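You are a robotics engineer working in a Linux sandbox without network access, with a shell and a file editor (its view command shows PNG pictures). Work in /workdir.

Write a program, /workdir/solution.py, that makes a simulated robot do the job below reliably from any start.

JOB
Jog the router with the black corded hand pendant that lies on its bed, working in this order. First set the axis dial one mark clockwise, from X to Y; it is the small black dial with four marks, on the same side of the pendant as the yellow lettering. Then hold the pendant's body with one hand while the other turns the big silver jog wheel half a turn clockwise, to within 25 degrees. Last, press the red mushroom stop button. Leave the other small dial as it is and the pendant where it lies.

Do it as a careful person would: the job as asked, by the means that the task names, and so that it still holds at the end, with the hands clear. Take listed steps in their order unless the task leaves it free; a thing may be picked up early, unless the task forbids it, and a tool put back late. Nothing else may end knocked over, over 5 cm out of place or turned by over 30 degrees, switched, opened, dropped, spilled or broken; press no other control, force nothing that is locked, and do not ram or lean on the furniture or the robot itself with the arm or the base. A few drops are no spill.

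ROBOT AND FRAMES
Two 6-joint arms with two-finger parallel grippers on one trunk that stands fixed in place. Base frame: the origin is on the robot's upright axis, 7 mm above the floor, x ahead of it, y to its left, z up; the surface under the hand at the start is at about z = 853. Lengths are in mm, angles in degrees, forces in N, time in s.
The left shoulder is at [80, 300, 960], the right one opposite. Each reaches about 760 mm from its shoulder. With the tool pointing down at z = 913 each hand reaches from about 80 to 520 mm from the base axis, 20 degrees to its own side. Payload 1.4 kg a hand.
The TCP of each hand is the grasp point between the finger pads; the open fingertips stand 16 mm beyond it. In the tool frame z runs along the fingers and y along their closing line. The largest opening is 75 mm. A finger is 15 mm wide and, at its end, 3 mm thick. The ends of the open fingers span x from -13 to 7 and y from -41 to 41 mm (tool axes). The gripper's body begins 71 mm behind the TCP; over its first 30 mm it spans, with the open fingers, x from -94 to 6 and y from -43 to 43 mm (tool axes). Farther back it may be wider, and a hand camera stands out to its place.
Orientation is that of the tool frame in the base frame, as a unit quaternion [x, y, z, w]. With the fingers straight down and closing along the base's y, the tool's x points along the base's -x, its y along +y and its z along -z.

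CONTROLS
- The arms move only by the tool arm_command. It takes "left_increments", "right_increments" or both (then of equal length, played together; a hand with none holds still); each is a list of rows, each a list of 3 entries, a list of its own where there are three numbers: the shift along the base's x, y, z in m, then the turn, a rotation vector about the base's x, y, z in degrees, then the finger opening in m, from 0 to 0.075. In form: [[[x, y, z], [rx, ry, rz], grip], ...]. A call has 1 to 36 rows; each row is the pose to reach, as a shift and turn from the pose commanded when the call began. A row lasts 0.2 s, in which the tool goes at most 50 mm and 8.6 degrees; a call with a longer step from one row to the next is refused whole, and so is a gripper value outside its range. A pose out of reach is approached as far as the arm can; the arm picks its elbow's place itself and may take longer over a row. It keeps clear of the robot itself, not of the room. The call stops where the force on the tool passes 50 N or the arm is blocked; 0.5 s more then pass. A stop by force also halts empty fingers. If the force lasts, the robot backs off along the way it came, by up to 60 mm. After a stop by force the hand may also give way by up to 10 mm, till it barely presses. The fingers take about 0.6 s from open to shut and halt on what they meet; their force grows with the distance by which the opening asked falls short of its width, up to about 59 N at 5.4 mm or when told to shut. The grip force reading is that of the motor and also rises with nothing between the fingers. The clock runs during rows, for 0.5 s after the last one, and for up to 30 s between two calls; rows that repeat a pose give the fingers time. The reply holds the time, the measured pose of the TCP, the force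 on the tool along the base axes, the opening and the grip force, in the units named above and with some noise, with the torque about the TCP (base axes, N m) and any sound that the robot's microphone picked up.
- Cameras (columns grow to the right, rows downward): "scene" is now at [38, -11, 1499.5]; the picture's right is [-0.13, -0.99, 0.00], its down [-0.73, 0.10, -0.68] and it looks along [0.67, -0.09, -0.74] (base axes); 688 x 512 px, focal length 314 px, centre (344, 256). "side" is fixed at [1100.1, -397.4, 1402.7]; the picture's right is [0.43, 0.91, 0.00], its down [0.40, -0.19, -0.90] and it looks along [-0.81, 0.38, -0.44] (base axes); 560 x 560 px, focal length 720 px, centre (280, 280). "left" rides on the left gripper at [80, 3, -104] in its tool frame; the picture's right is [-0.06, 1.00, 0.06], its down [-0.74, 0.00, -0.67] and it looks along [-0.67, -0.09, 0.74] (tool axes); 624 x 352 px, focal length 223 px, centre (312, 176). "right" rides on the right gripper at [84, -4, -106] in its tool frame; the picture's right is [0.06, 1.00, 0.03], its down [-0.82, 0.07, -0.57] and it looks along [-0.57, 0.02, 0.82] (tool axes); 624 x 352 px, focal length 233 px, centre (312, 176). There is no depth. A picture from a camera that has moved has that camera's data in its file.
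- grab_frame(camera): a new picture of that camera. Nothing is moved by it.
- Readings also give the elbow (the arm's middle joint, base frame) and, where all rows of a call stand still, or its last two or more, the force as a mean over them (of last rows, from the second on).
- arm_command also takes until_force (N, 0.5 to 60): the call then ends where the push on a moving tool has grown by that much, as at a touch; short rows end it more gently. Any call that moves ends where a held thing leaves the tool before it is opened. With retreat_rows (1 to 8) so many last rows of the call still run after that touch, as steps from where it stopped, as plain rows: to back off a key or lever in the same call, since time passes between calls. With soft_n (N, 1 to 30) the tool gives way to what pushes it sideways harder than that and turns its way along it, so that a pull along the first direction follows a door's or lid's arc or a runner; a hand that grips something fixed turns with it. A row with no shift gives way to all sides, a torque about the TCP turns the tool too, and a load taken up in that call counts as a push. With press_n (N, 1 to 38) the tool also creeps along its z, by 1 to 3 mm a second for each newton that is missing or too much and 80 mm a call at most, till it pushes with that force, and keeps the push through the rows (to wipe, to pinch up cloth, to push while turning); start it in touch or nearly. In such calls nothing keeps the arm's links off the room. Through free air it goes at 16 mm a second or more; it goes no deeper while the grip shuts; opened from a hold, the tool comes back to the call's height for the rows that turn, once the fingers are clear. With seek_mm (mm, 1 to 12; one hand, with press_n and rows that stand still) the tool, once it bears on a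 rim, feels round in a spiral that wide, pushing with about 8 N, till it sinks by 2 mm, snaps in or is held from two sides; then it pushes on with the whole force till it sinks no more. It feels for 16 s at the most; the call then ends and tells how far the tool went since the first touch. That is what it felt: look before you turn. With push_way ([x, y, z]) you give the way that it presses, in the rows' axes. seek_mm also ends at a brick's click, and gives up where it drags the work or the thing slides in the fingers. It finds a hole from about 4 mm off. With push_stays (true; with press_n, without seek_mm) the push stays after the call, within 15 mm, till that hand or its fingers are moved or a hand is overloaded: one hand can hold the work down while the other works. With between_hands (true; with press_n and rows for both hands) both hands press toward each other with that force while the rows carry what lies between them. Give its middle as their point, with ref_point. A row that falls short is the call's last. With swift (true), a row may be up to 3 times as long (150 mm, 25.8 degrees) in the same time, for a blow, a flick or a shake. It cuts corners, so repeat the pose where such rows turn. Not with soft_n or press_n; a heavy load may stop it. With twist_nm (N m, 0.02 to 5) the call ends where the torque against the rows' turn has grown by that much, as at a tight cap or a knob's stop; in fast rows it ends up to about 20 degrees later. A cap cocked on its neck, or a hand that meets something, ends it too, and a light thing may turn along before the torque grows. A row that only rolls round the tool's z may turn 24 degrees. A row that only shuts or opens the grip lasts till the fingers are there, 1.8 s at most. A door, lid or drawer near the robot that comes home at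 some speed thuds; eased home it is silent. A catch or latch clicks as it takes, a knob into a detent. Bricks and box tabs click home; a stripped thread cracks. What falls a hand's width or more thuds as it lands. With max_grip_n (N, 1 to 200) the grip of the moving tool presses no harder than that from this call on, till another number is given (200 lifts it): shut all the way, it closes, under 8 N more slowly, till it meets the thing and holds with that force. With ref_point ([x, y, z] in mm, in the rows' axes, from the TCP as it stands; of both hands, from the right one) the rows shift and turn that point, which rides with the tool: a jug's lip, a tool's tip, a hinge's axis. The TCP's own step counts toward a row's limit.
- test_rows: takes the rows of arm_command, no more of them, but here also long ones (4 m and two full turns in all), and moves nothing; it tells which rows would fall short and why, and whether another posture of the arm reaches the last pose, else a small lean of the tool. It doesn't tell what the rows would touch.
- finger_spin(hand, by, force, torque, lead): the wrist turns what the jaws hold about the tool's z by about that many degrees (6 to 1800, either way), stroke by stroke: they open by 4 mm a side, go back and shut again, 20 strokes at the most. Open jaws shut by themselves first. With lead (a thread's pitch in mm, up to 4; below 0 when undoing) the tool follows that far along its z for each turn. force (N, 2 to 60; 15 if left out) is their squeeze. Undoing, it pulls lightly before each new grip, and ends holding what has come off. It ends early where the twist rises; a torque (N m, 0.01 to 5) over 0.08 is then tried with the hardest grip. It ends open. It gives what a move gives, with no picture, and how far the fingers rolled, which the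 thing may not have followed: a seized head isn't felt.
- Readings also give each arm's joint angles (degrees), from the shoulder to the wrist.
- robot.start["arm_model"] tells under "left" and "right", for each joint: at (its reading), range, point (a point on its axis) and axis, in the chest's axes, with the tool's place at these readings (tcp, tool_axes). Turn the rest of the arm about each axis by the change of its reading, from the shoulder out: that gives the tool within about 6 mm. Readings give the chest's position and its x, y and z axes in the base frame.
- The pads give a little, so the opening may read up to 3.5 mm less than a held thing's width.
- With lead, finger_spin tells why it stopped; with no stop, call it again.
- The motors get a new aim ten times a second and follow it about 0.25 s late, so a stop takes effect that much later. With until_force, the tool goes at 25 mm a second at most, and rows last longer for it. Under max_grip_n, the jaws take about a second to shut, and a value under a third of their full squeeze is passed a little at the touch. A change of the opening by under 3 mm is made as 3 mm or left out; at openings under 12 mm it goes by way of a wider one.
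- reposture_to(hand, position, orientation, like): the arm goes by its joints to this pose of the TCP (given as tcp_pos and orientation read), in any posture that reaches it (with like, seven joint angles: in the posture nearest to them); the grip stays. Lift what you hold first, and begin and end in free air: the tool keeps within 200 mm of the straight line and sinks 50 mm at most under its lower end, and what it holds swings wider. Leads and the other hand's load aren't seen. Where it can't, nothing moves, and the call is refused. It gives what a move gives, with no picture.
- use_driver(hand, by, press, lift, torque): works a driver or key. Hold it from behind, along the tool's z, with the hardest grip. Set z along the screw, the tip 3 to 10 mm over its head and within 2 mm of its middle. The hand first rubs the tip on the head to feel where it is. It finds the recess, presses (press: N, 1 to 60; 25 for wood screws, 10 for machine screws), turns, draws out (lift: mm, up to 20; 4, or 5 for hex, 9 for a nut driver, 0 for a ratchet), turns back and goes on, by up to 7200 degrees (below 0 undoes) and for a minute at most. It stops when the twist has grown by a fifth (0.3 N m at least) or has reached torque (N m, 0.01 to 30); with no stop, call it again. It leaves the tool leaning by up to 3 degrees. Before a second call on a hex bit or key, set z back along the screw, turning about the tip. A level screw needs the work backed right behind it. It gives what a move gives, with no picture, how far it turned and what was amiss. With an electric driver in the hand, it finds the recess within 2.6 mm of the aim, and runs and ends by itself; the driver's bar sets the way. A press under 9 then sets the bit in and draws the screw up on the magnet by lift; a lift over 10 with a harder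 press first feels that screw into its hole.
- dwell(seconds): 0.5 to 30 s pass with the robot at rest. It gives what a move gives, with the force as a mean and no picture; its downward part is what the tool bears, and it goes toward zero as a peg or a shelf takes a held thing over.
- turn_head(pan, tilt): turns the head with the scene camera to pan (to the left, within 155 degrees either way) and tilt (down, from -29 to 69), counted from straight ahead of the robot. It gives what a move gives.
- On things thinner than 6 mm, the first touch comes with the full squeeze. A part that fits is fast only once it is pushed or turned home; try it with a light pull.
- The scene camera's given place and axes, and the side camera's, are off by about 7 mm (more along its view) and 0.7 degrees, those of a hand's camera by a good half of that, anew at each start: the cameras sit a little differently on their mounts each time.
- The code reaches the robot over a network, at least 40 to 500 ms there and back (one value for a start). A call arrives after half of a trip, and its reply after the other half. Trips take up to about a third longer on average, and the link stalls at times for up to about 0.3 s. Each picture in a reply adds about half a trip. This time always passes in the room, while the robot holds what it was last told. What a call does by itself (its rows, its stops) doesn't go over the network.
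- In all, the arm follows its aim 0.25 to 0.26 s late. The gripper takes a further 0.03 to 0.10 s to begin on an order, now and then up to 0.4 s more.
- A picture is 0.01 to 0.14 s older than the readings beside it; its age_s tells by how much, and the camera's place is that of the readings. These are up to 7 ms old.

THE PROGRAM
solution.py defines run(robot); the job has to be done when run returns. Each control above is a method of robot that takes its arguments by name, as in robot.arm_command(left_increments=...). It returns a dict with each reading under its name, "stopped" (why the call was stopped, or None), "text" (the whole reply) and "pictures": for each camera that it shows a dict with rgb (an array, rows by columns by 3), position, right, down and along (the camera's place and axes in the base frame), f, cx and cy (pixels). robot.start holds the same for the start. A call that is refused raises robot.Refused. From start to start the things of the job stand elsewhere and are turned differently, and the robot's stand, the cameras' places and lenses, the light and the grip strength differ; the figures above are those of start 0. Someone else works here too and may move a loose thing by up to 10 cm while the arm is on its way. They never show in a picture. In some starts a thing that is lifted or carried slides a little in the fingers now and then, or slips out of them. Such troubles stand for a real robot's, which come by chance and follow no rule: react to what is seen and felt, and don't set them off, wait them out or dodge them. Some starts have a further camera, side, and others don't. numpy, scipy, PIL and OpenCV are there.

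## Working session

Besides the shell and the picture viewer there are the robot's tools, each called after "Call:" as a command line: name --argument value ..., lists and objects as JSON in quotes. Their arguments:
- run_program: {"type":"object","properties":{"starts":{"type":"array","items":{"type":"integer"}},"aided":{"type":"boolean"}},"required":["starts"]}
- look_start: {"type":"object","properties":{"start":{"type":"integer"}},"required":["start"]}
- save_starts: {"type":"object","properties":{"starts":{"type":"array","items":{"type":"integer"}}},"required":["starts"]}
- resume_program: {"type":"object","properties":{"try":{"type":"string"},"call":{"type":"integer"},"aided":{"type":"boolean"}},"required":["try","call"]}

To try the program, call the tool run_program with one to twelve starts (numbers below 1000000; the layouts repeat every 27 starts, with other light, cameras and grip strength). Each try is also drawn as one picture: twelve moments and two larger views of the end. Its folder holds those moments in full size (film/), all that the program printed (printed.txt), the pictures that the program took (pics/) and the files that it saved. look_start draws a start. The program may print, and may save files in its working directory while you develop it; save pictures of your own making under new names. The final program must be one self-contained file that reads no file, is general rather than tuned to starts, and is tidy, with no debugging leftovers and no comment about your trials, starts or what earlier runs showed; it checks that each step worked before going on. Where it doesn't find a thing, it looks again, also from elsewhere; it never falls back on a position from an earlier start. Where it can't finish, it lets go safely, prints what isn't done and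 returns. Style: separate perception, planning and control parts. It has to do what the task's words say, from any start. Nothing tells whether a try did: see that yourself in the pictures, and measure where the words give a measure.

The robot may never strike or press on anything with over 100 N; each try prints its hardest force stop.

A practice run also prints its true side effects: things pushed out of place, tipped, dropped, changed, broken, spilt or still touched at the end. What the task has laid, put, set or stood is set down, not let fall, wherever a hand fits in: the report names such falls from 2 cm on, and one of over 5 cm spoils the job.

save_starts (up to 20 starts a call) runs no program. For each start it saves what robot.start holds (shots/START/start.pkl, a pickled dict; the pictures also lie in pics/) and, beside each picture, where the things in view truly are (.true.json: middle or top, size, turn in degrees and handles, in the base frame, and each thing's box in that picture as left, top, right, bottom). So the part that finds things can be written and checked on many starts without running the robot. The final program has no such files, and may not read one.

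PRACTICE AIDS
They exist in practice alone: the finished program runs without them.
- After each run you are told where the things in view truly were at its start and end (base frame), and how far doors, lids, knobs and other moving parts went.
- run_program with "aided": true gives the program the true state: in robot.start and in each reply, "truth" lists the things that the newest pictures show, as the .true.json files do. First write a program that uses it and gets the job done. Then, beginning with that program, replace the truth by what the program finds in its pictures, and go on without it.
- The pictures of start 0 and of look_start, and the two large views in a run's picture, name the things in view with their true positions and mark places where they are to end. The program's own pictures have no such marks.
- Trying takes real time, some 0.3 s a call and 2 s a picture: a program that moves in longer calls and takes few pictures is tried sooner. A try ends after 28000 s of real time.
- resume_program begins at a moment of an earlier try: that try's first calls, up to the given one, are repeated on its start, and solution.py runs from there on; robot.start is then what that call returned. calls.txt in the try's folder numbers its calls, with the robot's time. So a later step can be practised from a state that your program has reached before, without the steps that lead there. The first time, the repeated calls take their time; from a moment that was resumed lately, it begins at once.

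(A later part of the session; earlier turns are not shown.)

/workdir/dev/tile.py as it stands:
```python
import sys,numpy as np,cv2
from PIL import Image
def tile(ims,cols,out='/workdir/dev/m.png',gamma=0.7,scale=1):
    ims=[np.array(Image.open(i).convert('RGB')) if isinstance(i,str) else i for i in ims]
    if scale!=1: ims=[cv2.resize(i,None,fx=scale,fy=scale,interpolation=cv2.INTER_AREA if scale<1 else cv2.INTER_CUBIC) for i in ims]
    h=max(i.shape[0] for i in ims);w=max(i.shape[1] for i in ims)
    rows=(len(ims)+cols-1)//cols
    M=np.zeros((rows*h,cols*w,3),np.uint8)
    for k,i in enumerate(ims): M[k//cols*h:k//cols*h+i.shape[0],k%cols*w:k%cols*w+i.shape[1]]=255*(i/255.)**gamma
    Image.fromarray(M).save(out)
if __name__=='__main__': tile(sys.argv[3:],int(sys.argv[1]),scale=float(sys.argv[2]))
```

```bash
cd /workdir && ls -la . src dev runs && cat src/a_geometry.py
```

```text
.:
total 36
drwxr-xr-x  8 agent agent 4096 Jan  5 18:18 .
drwxr-xr-x 22 root  root  4096 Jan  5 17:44 ..
drwxr-xr-x  2 agent agent 4096 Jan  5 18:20 dev
drwxr-xr-x  2 agent agent 4096 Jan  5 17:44 pics
drwxr-xr-x  7 agent agent 4096 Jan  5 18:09 runs
drwxr-xr-x 42 agent agent 4096 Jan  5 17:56 shots
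-rw-r--r--  1 agent agent 3112 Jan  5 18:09 solution.py
drwxr-xr-x  2 agent agent 4096 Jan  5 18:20 src
drwxr-xr-x  3 agent agent 4096 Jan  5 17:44 start0

dev:
total 50256
drwxr-xr-x 2 agent agent     4096 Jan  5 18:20 .
drwxr-xr-x 8 agent agent     4096 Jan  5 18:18 ..
-rw-r--r-- 1 agent agent 42284345 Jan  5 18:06 V.pkl
-rw-r--r-- 1 agent agent     1070 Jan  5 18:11 an1.py
-rw-r--r-- 1 agent agent     1654 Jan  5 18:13 an2.py
-rw-r--r-- 1 agent agent     3011 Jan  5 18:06 ba.py
-rw-r--r-- 1 agent agent     1699 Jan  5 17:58 base.py
-rw-r--r-- 1 agent agent     1483 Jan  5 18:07 fing.py
-rw-r--r-- 1 agent agent     3795 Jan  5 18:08 fing2.py
-rw-r--r-- 1 agent agent     3017 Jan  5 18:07 fit2.py
-rw-r--r-- 1 agent agent     2040 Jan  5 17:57 kin.py
-rw-r--r-- 1 agent agent     1609 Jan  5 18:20 lib.py
-rw-r--r-- 1 agent agent  1922574 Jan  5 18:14 m.png
-rw-r--r-- 1 agent agent  2333550 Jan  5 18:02 m1.png
-rw-r--r-- 1 agent agent  2286275 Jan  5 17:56 m_scene.png
-rw-r--r-- 1 agent agent  2527443 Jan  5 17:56 m_side.png
-rw-r--r-- 1 agent agent      860 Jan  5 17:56 mont.py
-rw-r--r-- 1 agent agent      681 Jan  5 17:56 mont2.py
-rw-r--r-- 1 agent agent      813 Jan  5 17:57 reach.py
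-rw-r--r-- 1 agent agent     1018 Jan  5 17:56 summ.py
-rw-r--r-- 1 agent agent      759 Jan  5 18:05 t1.py
-rw-r--r-- 1 agent agent      711 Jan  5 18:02 tile.py
-rw-r--r-- 1 agent agent      489 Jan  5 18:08 top.py
-rw-r--r-- 1 agent agent     1550 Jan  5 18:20 tper.py
-rw-r--r-- 1 agent agent      642 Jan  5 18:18 tplan.py
-rw-r--r-- 1 agent agent     5822 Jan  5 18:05 trk.py
-rw-r--r-- 1 agent agent      842 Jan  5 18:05 zoom.py

runs:
total 28
drwxr-xr-x 7 agent agent 4096 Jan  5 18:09 .
drwxr-xr-x 8 agent agent 4096 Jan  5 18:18 ..
drwxr-xr-x 3 agent agent 4096 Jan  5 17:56 003_start22
drwxr-xr-x 4 agent agent 4096 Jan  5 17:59 004_start2
drwxr-xr-x 4 agent agent 4096 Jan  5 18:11 005_start11
drwxr-xr-x 4 agent agent 4096 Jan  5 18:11 005_start14
drwxr-xr-x 4 agent agent 4096 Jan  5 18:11 005_start4

src:
total 44
drwxr-xr-x 2 agent agent  4096 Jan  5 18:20 .
drwxr-xr-x 8 agent agent  4096 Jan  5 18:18 ..
-rw-r--r-- 1 agent agent  3640 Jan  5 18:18 a_geometry.py
-rw-r--r-- 1 agent agent 15491 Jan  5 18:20 b_perception.py
-rw-r--r-- 1 agent agent 13338 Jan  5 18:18 c_planning.py
"""Jog a router with its hand pendant: set the axis dial, turn the wheel, press the stop.

Lengths are in mm and angles in degrees. A pose is a 4 x 4 matrix; most helpers take stacks of
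them. The pendant's frame has its origin under the middle of the housing, y toward the stop
button and z up.
"""
from collections import namedtuple
from itertools import product

import cv2
import numpy as np
from scipy.ndimage import map_coordinates
from scipy.spatial.distance import cdist
from scipy.spatial.transform import Rotation

# ======================================================================================
# Geometry
# ======================================================================================

X_AXIS, Y_AXIS, Z_AXIS = np.eye(3)


def make_pose(rotation=np.eye(3), position=(0, 0, 0)):
    rotation, position = np.asarray(rotation, float), np.asarray(position, float)
    pose = np.zeros(np.broadcast_shapes(rotation.shape[:-2], position.shape[:-1]) + (4, 4))
    pose[..., :3, :3], pose[..., :3, 3], pose[..., 3, 3] = rotation, position, 1
    return pose


def shift(offset):
    return make_pose(position=offset)


def twist(rotation_vector):
    vectors = np.array(rotation_vector, float)
    matrices = Rotation.from_rotvec(vectors.reshape(-1, 3), degrees=True).as_matrix()
    return make_pose(matrices.reshape(vectors.shape + (3,)))


def turn(axis, angle, pivot=(0, 0, 0)):
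    return shift(pivot) @ twist(np.multiply.outer(angle, axis)) @ shift(np.negative(pivot))


def inverse(pose):
    return np.linalg.inv(pose)


def apply(pose, points):
    """Points (n x 3), or a single point, carried by a pose or by each pose of a stack."""
    points = np.asarray(points, float)
    if points.ndim == 1:
        return pose[..., :3, :3] @ points + pose[..., :3, 3]
    return points @ np.swapaxes(pose[..., :3, :3], -1, -2) + pose[..., None, :3, 3]


def rotation_between(first, second):
    """The rotation vector, in the parent's axes, that turns the first pose into the second."""
    change = second[..., :3, :3] @ np.swapaxes(first[..., :3, :3], -1, -2)
    return Rotation.from_matrix(change).as_rotvec(degrees=True)


def heading(vector):
    return np.degrees(np.arctan2(vector[..., 1], vector[..., 0]))


def wrap(angle):
    return (angle + 180) % 360 - 180


def norm(vectors):
    return np.linalg.norm(vectors, axis=-1)


def unit(vectors):
    return vectors / (norm(vectors)[..., None] + 1e-9)


def grid(*values):
    return np.array(list(product(*values)), float)


# The pendant's shape.
AXIS_DIAL = np.array([-16.5, 16.0, 0.0])
STEP_DIAL = np.array([16.5, 16.0, 0.0])
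WHEEL = np.array([0.0, -48.0, 0.0])
STOP_BUTTON = np.array([0.0, 60.0, 0.0])
PANEL_Z, BLADE_TOP, WHEEL_TOP, CRANK_TOP, CAP_TOP = 38.3, 61.5, 60.0, 77.5, 70.0
BODY_WIDTH, BODY_LENGTH = 71.0, 171.0
BLADE_WIDTH, BLADE_LENGTH = 7.0, 19.0
RIM_RADIUS, SKIRT_RADIUS, CRANK_ARM, CRANK_RADIUS, CAP_RADIUS = 23.2, 29.5, 14.5, 4.0, 15.0
LOOP_X, LOOP_Y, LOOP_Z, LOOP_BEND, LOOP_RADIUS = 17.0, 106.2, 28.0, 7.4, 4.7

# Settings of the controls, clockwise from the pendant's y.
MARK_X, MARK_Y, HALF_TURN = -15.0, 15.0, 180.0

# A finger's shape in the tool frame, from its tip back: z, least x, thickness.
FINGER_PROFILE = np.array([[15, -5, 1.9], [6, -12.7, 3.9], [-4, -21.3, 5.5], [-14, -30, 7.5],
                           [-24, -39, 11.7], [-36, -54, 16.7], [-48, -88, 21.7]])
FINGER_EDGE_X = 6.5
FULL_OPENING = 75.0


def finger_section(z):
    """The least x and the thickness of a finger at these z."""
    levels, least_x, thickness = FINGER_PROFILE[::-1].T
    return np.interp(z, levels, least_x), np.interp(z, levels, thickness)
```

```bash
cd /workdir && cat src/b_perception.py
```

```text
# ======================================================================================
# Perception
# ======================================================================================

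# Colour channels, each of which is higher inside the part it is named for than around it.
WHITE, DARK, RED, YELLOW, GREY = range(5)
CHANNEL_MIX = np.float32([[0, 0.5, 0.5], [-1, 0, 0], [0.5, -1, 0.5], [0, 0.7, -0.7], [-1, 0, 1]])


class Picture:
    """A camera picture with its lens and its reported pose."""

    def __init__(self, data):
        axes = np.transpose([data["right"], data["down"], data["along"]])
        self.pose = make_pose(Rotation.from_matrix(axes).as_matrix(), data["position"])
        self.focal = data["f"]
        self.centre = np.array([data["cx"], data["cy"]]) - 0.5
        self.rgb = np.asarray(data["rgb"], np.float32)
        self.size = np.array(self.rgb.shape[1::-1])
        self.layers = {}

    def channels(self, blur=0.6):
        if blur not in self.layers:
            mixed = cv2.GaussianBlur(self.rgb, (0, 0), blur) @ CHANNEL_MIX.T
            self.layers[blur] = np.ascontiguousarray(mixed.transpose(2, 0, 1))
        return self.layers[blur]

    def project(self, points):
        return points[..., :2] / np.maximum(points[..., 2:], 5) * self.focal + self.centre

    def ray(self, pixel):
        return self.pose[:3, :3] @ np.append((pixel - self.centre) / self.focal, 1)

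    def shows(self, pixels, border=3):
        return ((pixels > border) & (pixels < self.size - 1 - border)).all(-1)

    def sample(self, channel, pixels):
        where = np.broadcast_arrays(channel, pixels[..., 1], pixels[..., 0])
        return map_coordinates(self.channels(), where, order=1, mode="nearest")

    def glance(self, channel, pixels, blur):
        """A quick sample at the nearest pixels of a blurred copy."""
        index = np.clip(pixels + 0.5, 0, self.size - 1).astype(int)
        return self.channels(blur)[channel, index[..., 1], index[..., 0]]


def rings(centre, *sections, count=36):
    """Points on level circles, each given as (radius, z)."""
    angles = np.linspace(0, 2 * np.pi, count, endpoint=False)
    circle = np.c_[np.cos(angles), np.sin(angles), 0 * angles]
    return np.vstack([centre + radius * circle + [0, 0, z] for radius, z in sections])


def rounded_rectangle(half_x, half_y, radius, z):
    angles = np.radians(grid((0, 90, 180, 270), np.linspace(1, 89, 5)).sum(1))
    circle = np.c_[np.cos(angles), np.sin(angles), 0 * angles]
    return np.sign(circle) * [half_x - radius, half_y - radius, 0] + radius * circle + [0, 0, z]


def covers(outline, pixels, margin):
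    """Which pixels lie within a margin of a convex outline."""
    normals = unit((np.roll(outline, -1, 0) - outline)[:, ::-1] * [1, -1])
    return (pixels @ normals.T - (outline * normals).sum(1)).max(1) < margin


def hull_indices(pixels):
    return cv2.convexHull(pixels.astype(np.float32), returnPoints=False)[:, 0]


def hidden(picture, pixels, solids, margin=2):
    """Which pixels are out of the picture or behind convex solids given in the camera's frame."""
    behind = ~picture.shows(pixels)
    for solid in solids:
        corners = picture.project(solid)
        behind |= covers(corners[hull_indices(corners)], pixels, margin)
    return behind


SOLIDS = {
    "panel": rounded_rectangle(31.0, 81.2, 6.7, PANEL_Z),
    "body": np.vstack([rounded_rectangle(35.8 - inset, 85.7 - inset, 12 - inset, z) for inset, z in
                       ((5, 0), (1.5, 1.5), (0, 5), (0, 33), (1.5, 36.5), (5, 38))]),
    "cap": rings(STOP_BUTTON, (11.2, 55.7), (15, 63.2), (15, 67.8), (13.1, 69.4)),
    "collar": rings(STOP_BUTTON, (10.4, PANEL_Z), (10.4, 56)),
    "skirt": rings(WHEEL, (SKIRT_RADIUS, PANEL_Z), (SKIRT_RADIUS, 45)),
    "rim": rings(WHEEL, (RIM_RADIUS, 45), (RIM_RADIUS, WHEEL_TOP)),
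    "axis dial": rings(AXIS_DIAL, (10.5, PANEL_Z), (9.5, BLADE_TOP), count=12),
    "step dial": np.vstack([rings(STEP_DIAL, (10.5, PANEL_Z), count=12),
                            STEP_DIAL + grid((-3.5, 3.5), (-9.5, 9.5), [BLADE_TOP])]),
    "loop": grid((-22, 22), (86, 111), (23, 33)),
    "gland": grid((-7, 7), (-85, -102), (10, 23))}
CONTROLS = ("cap", "collar", "skirt", "rim", "axis dial", "step dial")
OUTLINE_CHANNELS = {"panel": WHITE, "body": DARK, "cap": RED, "collar": YELLOW, "skirt": WHITE, "rim": GREY}

# Model points on edges, their outward normals in the picture, the channel in which each shows,
# and whether it lies on a thin bright line instead of a step.
Edges = namedtuple("Edges", "points normals channels lines")


def join_edges(pieces):
    return Edges(*(np.concatenate(field) for field in zip(*pieces)))


def make_edges(points, normals, keep, channel, line=False):
    return Edges(points[keep], normals[keep], np.full(keep.sum(), channel), np.full(keep.sum(), line))


def loop_edges(picture, pose, solids):
    half = np.vstack([grid([LOOP_X], np.arange(88, 99, 2.5), [LOOP_Z]),
                      rounded_rectangle(LOOP_X, LOOP_Y, LOOP_BEND, LOOP_Z)[:5],
                      grid([7, 4, 1.5], [LOOP_Y], [LOOP_Z])])
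    spine = np.vstack([half, half[::-1] * [-1, 1, 1]])
    outward = unit(np.cross(np.gradient(spine, axis=0), spine - inverse(pose)[:3, 3]))
    spine, outward = np.vstack([spine, spine]), np.vstack([outward, -outward])
    points = spine + LOOP_RADIUS * outward
    pixels, middles = picture.project(apply(pose, points)), picture.project(apply(pose, spine))
    free = (cdist(pixels, middles) > 0.9 * norm(pixels - middles)).all(1)
    return make_edges(points, unit(pixels - middles), free & ~hidden(picture, pixels, solids), DARK)


def pendant_edges(picture, pose, obstacles=()):
    """The edges that the pendant shows at this pose in the camera's frame."""
    solids = {name: apply(pose, points) for name, points in SOLIDS.items()}
    pieces = [loop_edges(picture, pose, [solids[name] for name in ("body", *CONTROLS)] + list(obstacles))]
    for name, channel in OUTLINE_CHANNELS.items():
        order = hull_indices(picture.project(solids[name]))
        order = np.append(order, order[0])
        sides = np.diff(picture.project(solids[name][order]), axis=0)
        run = np.append(0, np.cumsum(norm(sides)))
        place = np.interp(np.arange(0, run[-1] - 0.1, max(3, run[-1] / 200)), run, range(len(run)))
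        points = np.transpose([np.interp(place, range(len(run)), axis) for axis in SOLIDS[name][order].T])
        pixels = picture.project(apply(pose, points))
        others = {"cap": (), "body": (*CONTROLS, "panel", "loop", "gland")}.get(name, CONTROLS)
        keep = ~hidden(picture, pixels, [solids[other] for other in others if other != name] + list(obstacles))
        if name == "skirt":
            keep &= hidden(picture, pixels, [solids["panel"]], -2)
        if name == "rim":
            keep &= ~hidden(picture, pixels, [solids["body"]])
        if name == "panel":
            keep &= hidden(picture, pixels, [solids["body"]], -2) & (inverse(pose)[2, 3] > PANEL_Z + 10)
        normals = unit(sides[place.astype(int), ::-1] * [1, -1])
        pieces.append(make_edges(points, normals, keep, channel, name == "panel"))
    return join_edges(pieces)


def finger_edges(picture, pose, opening):
    """The outlines of a hand's own fingers, with the tool at this pose in the camera's frame."""
    z = np.linspace(15, -47, 26)
    strokes = (np.linspace([-36.7, 1.05, -22], [-4.95, -0.2, 15], 16),
               np.linspace([FINGER_EDGE_X, 0.6, 13.45], [FINGER_EDGE_X, 1.8, 13.45], 3),
               np.c_[FINGER_EDGE_X + 0 * z, finger_section(z)[1], z])
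    pieces = []
    for sign, stroke in product((1, -1), strokes):
        points = (stroke + [0, opening / 2, 0]) * [1, sign, 1]
        pixels = picture.project(apply(pose, points))
        normals = unit(np.gradient(pixels, axis=0)[:, ::-1] * [sign, -sign])
        pieces.append(make_edges(points, normals, picture.shows(pixels), DARK))
    return join_edges(pieces)


def hand_solids(pose, opening):
    """Convex solids that make up the fingers and the body of a gripper at this pose."""
    solids = [grid((-94, 6), (-43, 43), (-62, -100))]
    for sign, rows in product((1, -1), (FINGER_PROFILE[:4], FINGER_PROFILE[3:])):
        solids.append(np.vstack([grid((x, FINGER_EDGE_X), (opening / 2, opening / 2 + thickness), [z])
                                 for z, x, thickness in rows]) * [1, sign, 1])
    return [apply(pose, solid) for solid in solids]


def edge_contrast(picture, poses, edges, reach):
    """For each pose, how much the picture changes the right way across the edges, from 0 to 1."""
    pixels = picture.project(apply(poses, edges.points))
    across = reach * edges.normals
    inner, middle, outer = (picture.glance(edges.channels, pixels + side * across, reach / 2.5)
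                            for side in (-1, 0, 1))
    contrast = np.where(edges.lines, 2 * (middle - np.maximum(inner, outer)), inner - outer)
    return np.clip(contrast / 50, -0.1, 1) @ edge_weights(edges)


def edge_weights(edges):
    """Weights that keep the many points of a large part from outvoting a small part."""
    kinds = 2 * edges.channels + edges.lines
    weights = np.bincount(kinds)[kinds] ** -0.5
    return weights / weights.sum()


def match_edges(picture, pose, edges, reach):
    """For each model point, the best edge along its normal, and whether that is a clear one."""
    pixels = picture.project(apply(pose, edges.points))
    steps = np.arange(-reach - 2, reach + 2.1, 0.5)
    values = picture.sample(edges.channels[:, None], pixels[:, None] + steps[:, None] * edges.normals[:, None])
    drop = values[:, 1:-5] - values[:, 5:-1]
    middle, before, after, steps = values[:, 3:-3], values[:, :-6], values[:, 6:], steps[3:-3]
    response = np.where(edges.lines[:, None], middle - (before + after) / 2, drop)
    strength = np.where(edges.lines[:, None], middle - np.maximum(before, after), drop)
    best = 1 + (response * (strength > 3) * np.exp(-0.5 * (steps / reach) ** 2))[:, 1:-1].argmax(1)
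    rows = np.arange(len(pixels))
    low, peak, high = (response[rows, best + i] for i in (-1, 0, 1))
    fine = np.clip(0.5 * (low - high) / np.minimum(low - 2 * peak + high, -1e-3), -1, 1)
    return pixels + (steps[best] + fine / 2)[:, None] * edges.normals, strength[rows, best] > 7


# A fitted pose, the share and number of edge points that agree with it, and the mm of doubt left.
Fit = namedtuple("Fit", "pose support count doubt")


def refine_pose(picture, pose, edges_at, guess, spread, pivot):
    """Pulls a pose onto the nearest edges, held loosely to the guess."""
    stiffness = np.diag(np.asarray(spread, float) ** -2)
    for reach in (5, 4, 3, 2, 2):
        edges = edges_at(pose)
        if len(edges.points) < 20:
            return Fit(pose, 0, 0, np.inf)
        targets, clear = match_edges(picture, pose, edges, reach)
        for _ in range(4):
            points, centre = apply(pose, edges.points), apply(pose, pivot)
            misses = ((picture.project(points) - targets) * edges.normals).sum(1)
            slopes = np.c_[edges.normals, -(edges.normals * points[:, :2]).sum(1) / points[:, 2]]
            slopes *= picture.focal / points[:, 2:]
            jacobian = np.c_[np.radians(np.cross(points - centre, slopes)), slopes]
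            weighted = jacobian.T * clear / (1 + (4 * misses / reach) ** 2)
            drift = np.append(rotation_between(guess, pose), centre - apply(guess, pivot))
            covariance = np.linalg.inv(weighted @ jacobian + stiffness)
            step = -covariance @ (weighted @ misses + stiffness @ drift)
            pose = shift(centre + step[3:]) @ twist(step[:3]) @ shift(-centre) @ pose
    agree = clear & (np.abs(misses) < 1)
    return Fit(pose, agree @ edge_weights(edges), agree.sum(), np.sqrt(np.trace(covariance[3:, 3:])))


def fit_pose(picture, guess, edges_at, spread, pivot, reaches):
    """The pose near a guess at which a model's edges fit the picture best.

    spread holds the likely errors of the guess: three of turn about the pivot, three of shift.
    """
    random = np.random.default_rng(0)
    poses = guess[None]
    for reach in reaches:
        edges = edges_at(poses[0])
        if len(edges.points) < 20:
            break
        edges = Edges(*(field[::1 + len(field) // 160] for field in edges))
        noise = random.normal(size=(1500, 6)) * spread * (reach / reaches[0]) ** 1.2
        parents = poses[np.arange(len(noise)) % len(poses)]
        centres = apply(parents, pivot)
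        poses = np.vstack([poses, shift(centres + noise[:, 3:]) @ twist(noise[:, :3]) @ shift(-centres) @ parents])
        poses = poses[np.argsort(-edge_contrast(picture, poses, edges, reach))[:20]]
    fits = [refine_pose(picture, pose, edges_at, guess, spread, pivot) for pose in (guess, *poses[::4])]
    return max(fits, key=lambda fit: fit.support * fit.count ** 0.25)


def find_fingers(picture, guess, opening):
    """Where the tool truly is in its own camera's frame."""
    return fit_pose(picture, guess, lambda pose: finger_edges(picture, pose, opening),
                    (0.5, 0.5, 0.5, 4, 4, 6), inverse(guess)[:3, 3], (5, 3, 2, 1.5))


def track_pendant(picture, guess, obstacles, focus, rough):
    """The pendant's pose in a hand camera's frame, from a close or only a rough guess."""
    spread, reaches = ((3, 3, 3, 13, 13, 13), (12, 9, 6, 4, 2.5, 1.5)) if rough else \
        ((1, 1, 1, 3, 3, 3), (4, 2.5, 1.5))
    return fit_pose(picture, guess, lambda pose: pendant_edges(picture, pose, obstacles), spread, focus, reaches)


def find_pendant(picture, bed_z):
    """The pose in the base frame of a pendant that lies anywhere in the picture, or None."""
    channels = picture.channels()
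    count, _, stats, middles = cv2.connectedComponentsWithStats((channels[RED] > 30).astype(np.uint8))
    patches = ((DARK, -60, grid((-27, 27), np.arange(-10, 80, 8), [PANEL_Z])),
               (WHITE, 90, rings(WHEEL, (8, WHEEL_TOP), (17, WHEEL_TOP), count=8)),
               (GREY, -25, rings(WHEEL, (8, WHEEL_TOP), (17, WHEEL_TOP), count=8)))
    eye, fits = picture.pose[:3, 3], []
    for (left, top, width, height, area), middle in zip(stats[1:count], middles[1:count]):
        ray = picture.ray(middle)
        depth = (bed_z + 64 - eye[2]) / min(ray[2], -1e-3)
        size = 2 * CAP_RADIUS * picture.focal / depth
        around = channels[YELLOW, max(top - height, 0):top + 2 * height, max(left - width, 0):left + 2 * width]
        if size < 6 or not 0.2 < area / size ** 2 < 2.5 or around.max() < 30:
            continue
        poses = (inverse(picture.pose) @ shift(eye + depth * ray) @ turn(Z_AXIS, np.arange(0, 360, 3))
                 @ shift(-STOP_BUTTON - [0, 0, 64]))
        likeness = sum(np.tanh((picture.sample(channel, picture.project(apply(poses, points))) - level) / 25).mean(1)
                       for channel, level, points in patches)
        fits.append(fit_pose(picture, poses[likeness.argmax()], lambda pose: pendant_edges(picture, pose),
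                             (2, 2, 2, 3, 3, 10), STOP_BUTTON + [0, 0, 64], (2.5, 1.5)))
    fits = [fit for fit in fits if fit.support > 0.5]
    return lying_flat(picture.pose @ max(fits, key=lambda fit: fit.support).pose) if fits else None


def lying_flat(pose, focus=(0, 0, 50)):
    """The level pose that has the same heading and keeps the focus in its place."""
    return shift(apply(pose, focus)) @ turn(Z_AXIS, heading(pose[:3, 1]) - 90) @ shift(np.negative(focus))
```

```bash
cd /workdir && cat src/c_planning.py; cat dev/lib.py; cat dev/tplan.py; cat dev/base.py
```

```text
# ======================================================================================
# Planning
# ======================================================================================


class Kinematics:
    """Closed-form kinematics of one arm.

    Its joints: heading, upper arm from upright, elbow bend, wrist pitch, wrist yaw, roll.
    """
    LOW = np.array([-100, -30, 16, -65, -80, -112])
    HIGH = np.array([100, 105, 150, 97, 80, 112])

    def __init__(self, start, side):
        model = start["arm_model"][side]
        chest = make_pose(np.transpose(start["chest axes"]), start["chest position"])
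        base, shoulder, _, elbow, pitch, yaw, roll = apply(chest, model["point"])
        tool = chest @ make_pose(np.transpose(model["tool_axes"]), model["tcp"])
        wrist = roll + tool[:3, 2] * ((yaw - roll) @ tool[:3, 2])
        self.origin = np.append(base[:2], shoulder[2])
        self.offset = norm(shoulder - self.origin)
        self.links = norm(np.diff([shoulder, elbow, pitch, wrist], axis=0))
        self.wrist = apply(inverse(tool), wrist)

    def joints(self, tool):
        """Joint angles for tool poses; out of reach, the elbow comes out straight."""
        upper, fore, last = self.links
        wrist = apply(tool, self.wrist) - self.origin
        bearing = heading(wrist)
        axes = turn(Z_AXIS, -bearing) @ tool
        slope = np.arctan2(axes[..., 0, 2], axes[..., 2, 2]) % (2 * np.pi)
        yaw = -np.arcsin(np.clip(axes[..., 1, 2], -1, 1))
        roll = np.arctan2(axes[..., 1, 0], axes[..., 1, 1])
        out = norm(wrist[..., :2]) - self.offset - last * np.sin(slope)
        up = wrist[..., 2] - last * np.cos(slope)
        cosine = (out ** 2 + up ** 2 - upper ** 2 - fore ** 2) / (2 * upper * fore)
        bend = np.arccos(np.clip(cosine, -1, 1))
        lean = np.arctan2(out, up) - np.arctan2(fore * np.sin(bend), upper + fore * np.cos(bend))
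        return np.stack([bearing, *np.degrees([lean, bend, slope - lean - bend, yaw, roll])], -1)

    def skeleton(self, joints):
        """The places of the elbow, the wrist's pitch joint and its yaw joint."""
        slopes = np.radians(np.cumsum(joints[..., 1:4], -1))
        out = self.offset + np.cumsum(self.links * np.sin(slopes), -1)
        up = np.cumsum(self.links * np.cos(slopes), -1)
        bearing = np.radians(joints[..., :1])
        return self.origin + np.stack([out * np.cos(bearing), out * np.sin(bearing), up], -1)

    def tool(self, joints):
        axes = (turn(Z_AXIS, joints[..., 0]) @ turn(Y_AXIS, joints[..., 1:4].sum(-1))
                @ turn(X_AXIS, joints[..., 4]) @ turn(Z_AXIS, joints[..., 5]))
        return shift(self.skeleton(joints)[..., 2, :]) @ axes @ shift(-self.wrist)

    def strain(self, tool):
        """A cost that grows toward a straight elbow or a joint's end, and is infinite there."""
        joints = self.joints(tool)
        room = np.minimum(joints - self.LOW, self.HIGH - joints)
        tight = np.clip(1 - room / [10, 10, 34, 10, 15, 10], 0, None) ** 2
        return np.where(room.min(-1) < 0, np.inf, tight @ [3, 3, 8, 3, 3, 3])


def finger_points(opening):
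    """Points on the faces of both fingers, in the tool frame."""
    points = []
    for z in (15.5, 12, 8, 4, 0, -5, -10, -16, -23, -31, -40, -50):
        least_x, thickness = finger_section(z)
        edge_x = FINGER_EDGE_X - 1.5 * (z > 15)
        points.append(grid(np.linspace(least_x, edge_x, 4 if z > 0 else 6),
                           opening / 2 + np.array([0, thickness]), [z]))
    points = np.vstack(points)
    return np.vstack([points, points * [1, -1, 1]])


def hand_spheres(opening, camera):
    """Spheres (x, y, z, radius) that cover the gripper's body, its wrist and its camera."""
    side = opening / 2 + 14
    bracket = np.linspace([-15, 0, -120], camera + [5, 0, -8], 7)
    return np.vstack([grid(np.linspace(-80, -6, 5), [-side, side], [-58], [15]),
                      grid(np.linspace(-78, -10, 4), [-27, 0, 27], [-80], [18]),
                      grid([-44], [0], [-110, -140, -170], [33]),
                      np.c_[bracket, [6, 6, 6, 6, 6, 6, 17]]])


def column_distance(outside, points, top):
    """Signed distance to an upright column, given the distance to its outline."""
    above = points[..., 2] - top
    return (np.hypot(np.maximum(outside, 0), np.maximum(above, 0))
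            + np.minimum(np.maximum(outside, above), 0))


def outside_box(points, centre, half_x, half_y, corner=0.0):
    x = np.abs(points[..., 0] - centre[0]) - half_x + corner
    y = np.abs(points[..., 1] - centre[1]) - half_y + corner
    return np.hypot(np.maximum(x, 0), np.maximum(y, 0)) + np.minimum(np.maximum(x, y), 0) - corner


def pendant_distance(points, ignore=()):
    """Distance from points in the pendant's frame to the bed and to the pendant's parts.

    Each part counts as solid down to the bed, so whatever is clear can also be lifted clear.
    """
    def radial(centre):
        return np.hypot(points[..., 0] - centre[0], points[..., 1] - centre[1])

    wheel = radial(WHEEL)
    loop = np.abs(outside_box(points, (0, LOOP_Y / 2), LOOP_X, LOOP_Y / 2, LOOP_BEND))
    parts = {
        "body": (outside_box(points, (0, 0), BODY_WIDTH / 2, BODY_LENGTH / 2, 4), PANEL_Z),
        "loop": (loop - LOOP_RADIUS, LOOP_Z + LOOP_RADIUS),
        "gland": (outside_box(points, (0, -100), 7, 20), 24),
        "skirt": (wheel - SKIRT_RADIUS, 45),
        "rim": (wheel - RIM_RADIUS, WHEEL_TOP),
        "crank": (wheel - CRANK_ARM - CRANK_RADIUS, CRANK_TOP),
        "axis dial": (radial(AXIS_DIAL) - 10, BLADE_TOP),
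        "step dial": (outside_box(points, STEP_DIAL, 6, 10, 4), BLADE_TOP),
        "stop": (radial(STOP_BUTTON) - CAP_RADIUS, CAP_TOP)}
    distance = points[..., 2]
    for name, (outside, top) in parts.items():
        if name not in ignore:
            distance = np.minimum(distance, column_distance(outside, points, top))
    return distance


def shortfall(value, least, ample):
    """A cost: 0 where a value is ample, 1 at the least that will do, infinite below that."""
    return np.where(value < least, np.inf, np.clip((ample - value) / (ample - least), 0, 1) ** 2)


def pinch(centre, bearing, tilt, lean, pad):
    """Tool poses that put the tool's point pad at centre.

    The fingers point down, tilted toward the bearing; their closing line leans from the level.
    """
    return (shift(centre) @ turn(Z_AXIS, bearing) @ turn(X_AXIS, lean)
            @ turn(Y_AXIS, 180 - np.asarray(tilt)) @ shift(np.negative(pad)))


# A pose of one hand in the pendant's frame, the opening to come with and the width it meets.
Grasp = namedtuple("Grasp", "cost side pose opening width")
TILTS = np.arange(0, 73, 4.0)


class Planner:
    """Chooses hands and grasps that are within reach and clear of the other controls."""

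    def __init__(self, kinematics, cameras):
        self.kinematics, self.cameras = kinematics, cameras

    def rate(self, side, pendant, poses, opening, target=(), gap=None):
        """The cost of hand poses; the fingers need to keep only gap from the target's parts."""
        cost = self.kinematics[side].strain(pendant @ poses) + 1.5 * (1 + poses[:, 2, 2])
        spheres = hand_spheres(opening, self.cameras[side])
        good = np.isfinite(cost)
        room = pendant_distance(apply(poses[good], spheres[:, :3])) - spheres[:, 3]
        cost[good] += 4 * shortfall(room.min(-1), 3, 20)
        good = np.isfinite(cost)
        fingers = apply(poses[good], finger_points(opening)).astype(np.float32)
        cost[good] += 4 * shortfall(pendant_distance(fingers, target).min(-1), 3, 9)
        if gap is not None:
            cost[good] += 2 * shortfall(pendant_distance(fingers).min(-1), gap, gap + 2)
        return cost

    def ranked(self, pendant, poses, extra, opening, width, target, gap=None, sweep=(np.eye(4),)):
        """Grasps from these poses that stay possible through a sweep of moves, best first."""
        grasps = []
        for side in self.kinematics:
            cost = np.zeros(len(poses))
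            for move in sweep:
                good = np.isfinite(cost)
                rating = self.rate(side, pendant, move @ poses[good], opening, target, gap)
                cost[good] = np.maximum(cost[good], rating)
            cost += extra
            grasps += [Grasp(cost[i], side, poses[i], opening, width)
                       for i in np.flatnonzero(np.isfinite(cost))]
        return sorted(grasps, key=lambda grasp: grasp.cost)

    def dial_grasps(self, pendant, setting):
        """Pinches of the axis dial's blade, by its faces or by its ends, that can turn it to Y."""
        sweep = turn(Z_AXIS, np.linspace(0, 1.1 * (setting - MARK_Y), 3), AXIS_DIAL)
        grasps = []
        for bearings, width, handicap in (((90, -90), BLADE_WIDTH, 0), ((0, 180), BLADE_LENGTH, 1)):
            bearing, skew, tilt, lean = grid(bearings, (-8, 0, 8), TILTS, range(-24, 25, 6)).T
            poses = pinch(AXIS_DIAL + [0, 0, 55.5], bearing + skew - setting, tilt, lean, (0, 0, 9))
            extra = handicap + (lean / 12) ** 2 + (skew / 6) ** 2
            grasps += self.ranked(pendant, poses, extra, width + 16, width, ["axis dial"], None, sweep)
        return sorted(grasps, key=lambda grasp: grasp.cost)

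    def hold_grasps(self, pendant):
        """Grips on the housing: across its width, or else by its moulded end loop."""
        y, z, bearing, tilt = grid((52, 60, 68), (27, 30), (90, -90), TILTS).T
        poses = pinch(np.c_[0 * y, y, z], bearing, tilt, 0, (0, 0, 9))
        grasps = self.ranked(pendant, poses, (z - 27) / 6, FULL_OPENING, BODY_WIDTH, ["body"], 0)

        bearing, skew, tilt, lean = grid((90, -90), range(-25, 26, 5), TILTS, (-6, 0, 6)).T
        poses = pinch((0, 98, LOOP_Z), bearing + skew, tilt, lean, (0, 0, 9))
        extra = 4 + (skew / 15) ** 2 + (lean / 8) ** 2
        grasps += self.ranked(pendant, poses, extra, 62, 2 * (LOOP_X + LOOP_RADIUS), ["loop", "body"], 2.5)

        for x, y, way in ((0, LOOP_Y, 0), (5, LOOP_Y, 0), (-5, LOOP_Y, 0), (LOOP_X, 94, 90), (-LOOP_X, 94, 90)):
            bearing, skew, tilt, lean = grid((way, way + 180), range(-20, 21, 10), TILTS, (-20, -10, 0, 10, 20)).T
            poses = pinch((x, y, LOOP_Z), bearing + skew, tilt, lean, (1.5, 0, 11))
            extra = 5 + (skew / 15) ** 2 + (lean / 20) ** 2
            grasps += self.ranked(pendant, poses, extra, 22, 2 * LOOP_RADIUS + way / 1000, ["loop", "body"], 1.5)
        return sorted(grasps, key=lambda grasp: grasp.cost)

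    def outline(self, side, pendant, poses, opening):
        """Centres, for each pose, and radii of spheres around a hand and its forearm."""
        kinematics, tools = self.kinematics[side], pendant @ poses
        fingers = grid([0], [-opening / 2 - 4, opening / 2 + 4], [5, -15, -35], [12])
        webs = grid([-28], [-opening / 2 - 4, opening / 2 + 4], [-32], [18])
        spheres = np.vstack([hand_spheres(opening, self.cameras[side]), fingers, webs])
        blend = np.array([[0.6, 0.4, 0], [0.3, 0.7, 0], [0, 1, 0], [0, 0, 1]])
        arm = blend @ kinematics.skeleton(kinematics.joints(tools))
        return (np.concatenate([apply(tools, spheres[:, :3]), arm], -2),
                np.r_[spheres[:, 3], 40, 40, 48, 70])

    def wheel_plans(self, pendant, holds):
        """Pairs of a hold and a grip on the wheel's rim, with the stroke that this can swing."""
        step, opening = 5, 2 * RIM_RADIUS + 16
        bearings = np.arange(360, 0, -step)
        tilt, lean, bearing = grid(TILTS, (-6, 0, 6), bearings).T
        poses = pinch(WHEEL + [0, 0, 56], bearing, tilt, lean, (0, 0, 9))
        plans = []
        for side in self.kinematics:
            alone = self.rate(side, pendant, poses, opening, ["rim", "skirt"]) + (lean / 6) ** 2
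            good = np.isfinite(alone)
            if not good.any():
                continue
            centres, radii = self.outline(side, pendant, poses[good], opening)
            others = [hold for hold in holds if hold.side != side]
            for hold in distinct(others, 30):
                held, held_radii = self.outline(hold.side, pendant, hold.pose, hold.width)
                room = (cdist(centres.reshape(-1, 3), held) - held_radii).min(-1)
                cost = alone.copy()
                cost[good] += 4 * shortfall((room.reshape(len(centres), -1) - radii).min(-1), 10, 35)
                cost = worst = cost.reshape(-1, len(bearings))
                for steps in range(1, 13):
                    worst = np.maximum(worst, np.roll(cost, -steps, 1))
                    if steps in (3, 4, 6, 9, 12) and np.isfinite(worst.min()):
                        total = hold.cost + worst.min() + 0.4 * HALF_TURN / (steps * step)
                        grip = Grasp(total, side, poses[worst.argmin()], opening, 2 * RIM_RADIUS)
                        plans.append((hold, grip, steps * step))
        return sorted(plans, key=lambda plan: plan[1].cost)


def distinct(grasps, count):
    """The first of these grasps that differ markedly from each other."""
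    kept = []
    for grasp in grasps:
        if all(grasp.width != other.width
               or np.abs(grasp.pose - other.pose)[:3, :3].max() > 0.12 for other in kept):
            kept.append(grasp)
        if len(kept) == count:
            break
    return kept


import glob,pickle,json,time,sys
for f in sorted(glob.glob('/workdir/src/[a-z]_*.py')): exec(compile(open(f).read(),f,'exec'))
np.set_printoptions(suppress=True,linewidth=200,precision=1)
def start(s): return pickle.load(open(f'/workdir/shots/{s}/start.pkl','rb'))
def things(s): return json.load(open(f'/workdir/shots/{s}/pics/000_scene.true.json'))['things']
def true_pose(T):
    p=[t for t in T if t['name']=='jog pendant'][0]
    return shift(np.array(p['centre'])-[0,0,19])@turn(Z_AXIS,p['yaw'])@shift([0,-7.4,0])
def desc(g,K,P):
    q=K[g.side].joints(P@g.pose)
    return f"{g.side[0]} w{g.width:.2f} c{g.cost:.1f} tilt{np.degrees(np.arccos(-g.pose[2,2])):.0f} b{wrap(heading(g.pose[:3,1])-90):.0f} lean{np.degrees(np.arcsin(g.pose[2,1])):.0f} bend{q[2]:.0f}"
from tile import tile
def draw(pic,pose,obst=(),s=1.3,size=(300,200),extra=None,focus=(0,0,38.),label=''):
    c=pic.project(apply(pose,focus));o=np.clip(c-np.array(size)/2,0,pic.size-size)
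    im=cv2.warpAffine(pic.rgb.astype(np.uint8),np.array([[s,0,-s*o[0]],[0,s,-s*o[1]]],float),(int(size[0]*s),int(size[1]*s)),flags=cv2.INTER_CUBIC)
    for q in pic.project(apply(pose,pendant_edges(pic,pose,obst).points)): cv2.circle(im,tuple(np.round((q-o)*s).astype(int).tolist()),0 if s<1.2 else 1,(0,255,0),-1)
    if extra is not None:
        for q in pic.project(apply(pose,extra)): cv2.circle(im,tuple(np.round((q-o)*s).astype(int).tolist()),1,(0,255,255),-1)
    cv2.putText(im,label,(3,im.shape[0]-5),0,.5,(0,255,255),1)
    return im
def toolpose(r,h): return make_pose(Rotation.from_quat(r[h+'_orientation']).as_matrix(),r[h+'_tcp_pos'])
from lib import *
st=start(0);K={h:Kinematics(st,h) for h in('left','right')}
k=K['left'];T=make_pose(Rotation.from_quat(st['left_orientation']).as_matrix(),st['left_tcp_pos']);print(k.links,k.wrist,k.offset,k.joints(T),abs(k.tool(k.joints(T))-T).max());q=np.array([20,40,50,30,25,-40.]);print(k.joints(k.tool(q)))
pl=Planner(K,{h:np.array([84,0,-106.]) for h in K})
for s in range(27):
    P=true_pose(things(s));t=time.time()
    d=pl.dial_grasps(P,-15);h=pl.hold_grasps(P);w=pl.wheel_plans(P,h)
    print(s,'D',desc(d[0],K,P) if d else None,'| H',len(h),(desc(w[0][0],K,P),desc(w[0][1],K,P),w[0][2]) if w else None,round(time.time()-t,1))
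import numpy as np, pickle, json, time
from scipy.spatial.transform import Rotation as Rot
def rotv(v):
    a=np.linalg.norm(v)
    if a<1e-12: return np.eye(3)
    x,y,z=v/a; K=np.array([[0,-z,y],[z,0,-x],[-y,x,0]])
    return np.eye(3)+np.sin(a)*K+(1-np.cos(a))*K@K
def Rz(a): return rotv(np.array([0,0,np.radians(a)]))
def Ry(a): return rotv(np.array([0,np.radians(a),0]))
def Rx(a): return rotv(np.array([np.radians(a),0,0]))
DOWN=np.diag([-1.,1,-1])
def tool(az,tilt,lean=0): return Rz(az)@Rx(lean)@Ry(-tilt)@DOWN
LOG=[]
def log(tag,r):
    LOG.append((tag,r))
    return r
class H:
    def __init__(s,robot,side):
        s.robot=robot;s.side=side
        s.p=np.array(robot.start[side+'_tcp_pos']);s.R=Rot.from_quat(robot.start[side+'_orientation']).as_matrix();s.g=robot.start[side+'_opening']
        s.g=min(s.g,75)
    def go(s,p,R,g=None,step=35,ang=7,hold=2,**kw):
        if g is not None: s.g=g
        d=np.array(p,float)-s.p; w=Rot.from_matrix(R@s.R.T).as_rotvec(degrees=True)
        n=int(max(1,np.ceil(np.linalg.norm(d)/step),np.ceil(np.linalg.norm(w)/ang)))
        rows=[[(d*min(1,i/n)/1000).tolist(),(w*min(1,i/n)).tolist(),s.g/1000] for i in range(1,n+1+hold)]
        t=time.time()
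        r=s.robot.arm_command(**{s.side+'_increments':rows},**kw)
        s.p=np.array(p,float);s.R=R
        m=np.array(r[s.side+'_tcp_pos']);Rm=Rot.from_quat(r[s.side+'_orientation']).as_matrix()
        print(s.side,'t',r['t'],'err',np.round(m-s.p,1),np.round(Rot.from_matrix(Rm@R.T).as_rotvec(degrees=True),1),'F',r[s.side+'_force'],r[s.side+'_moment'],'q',r[s.side+'_joint angles'],r[s.side+'_opening'],r['stopped'],list(r['pictures']),round(time.time()-t,1))
        return log('go',r)
```

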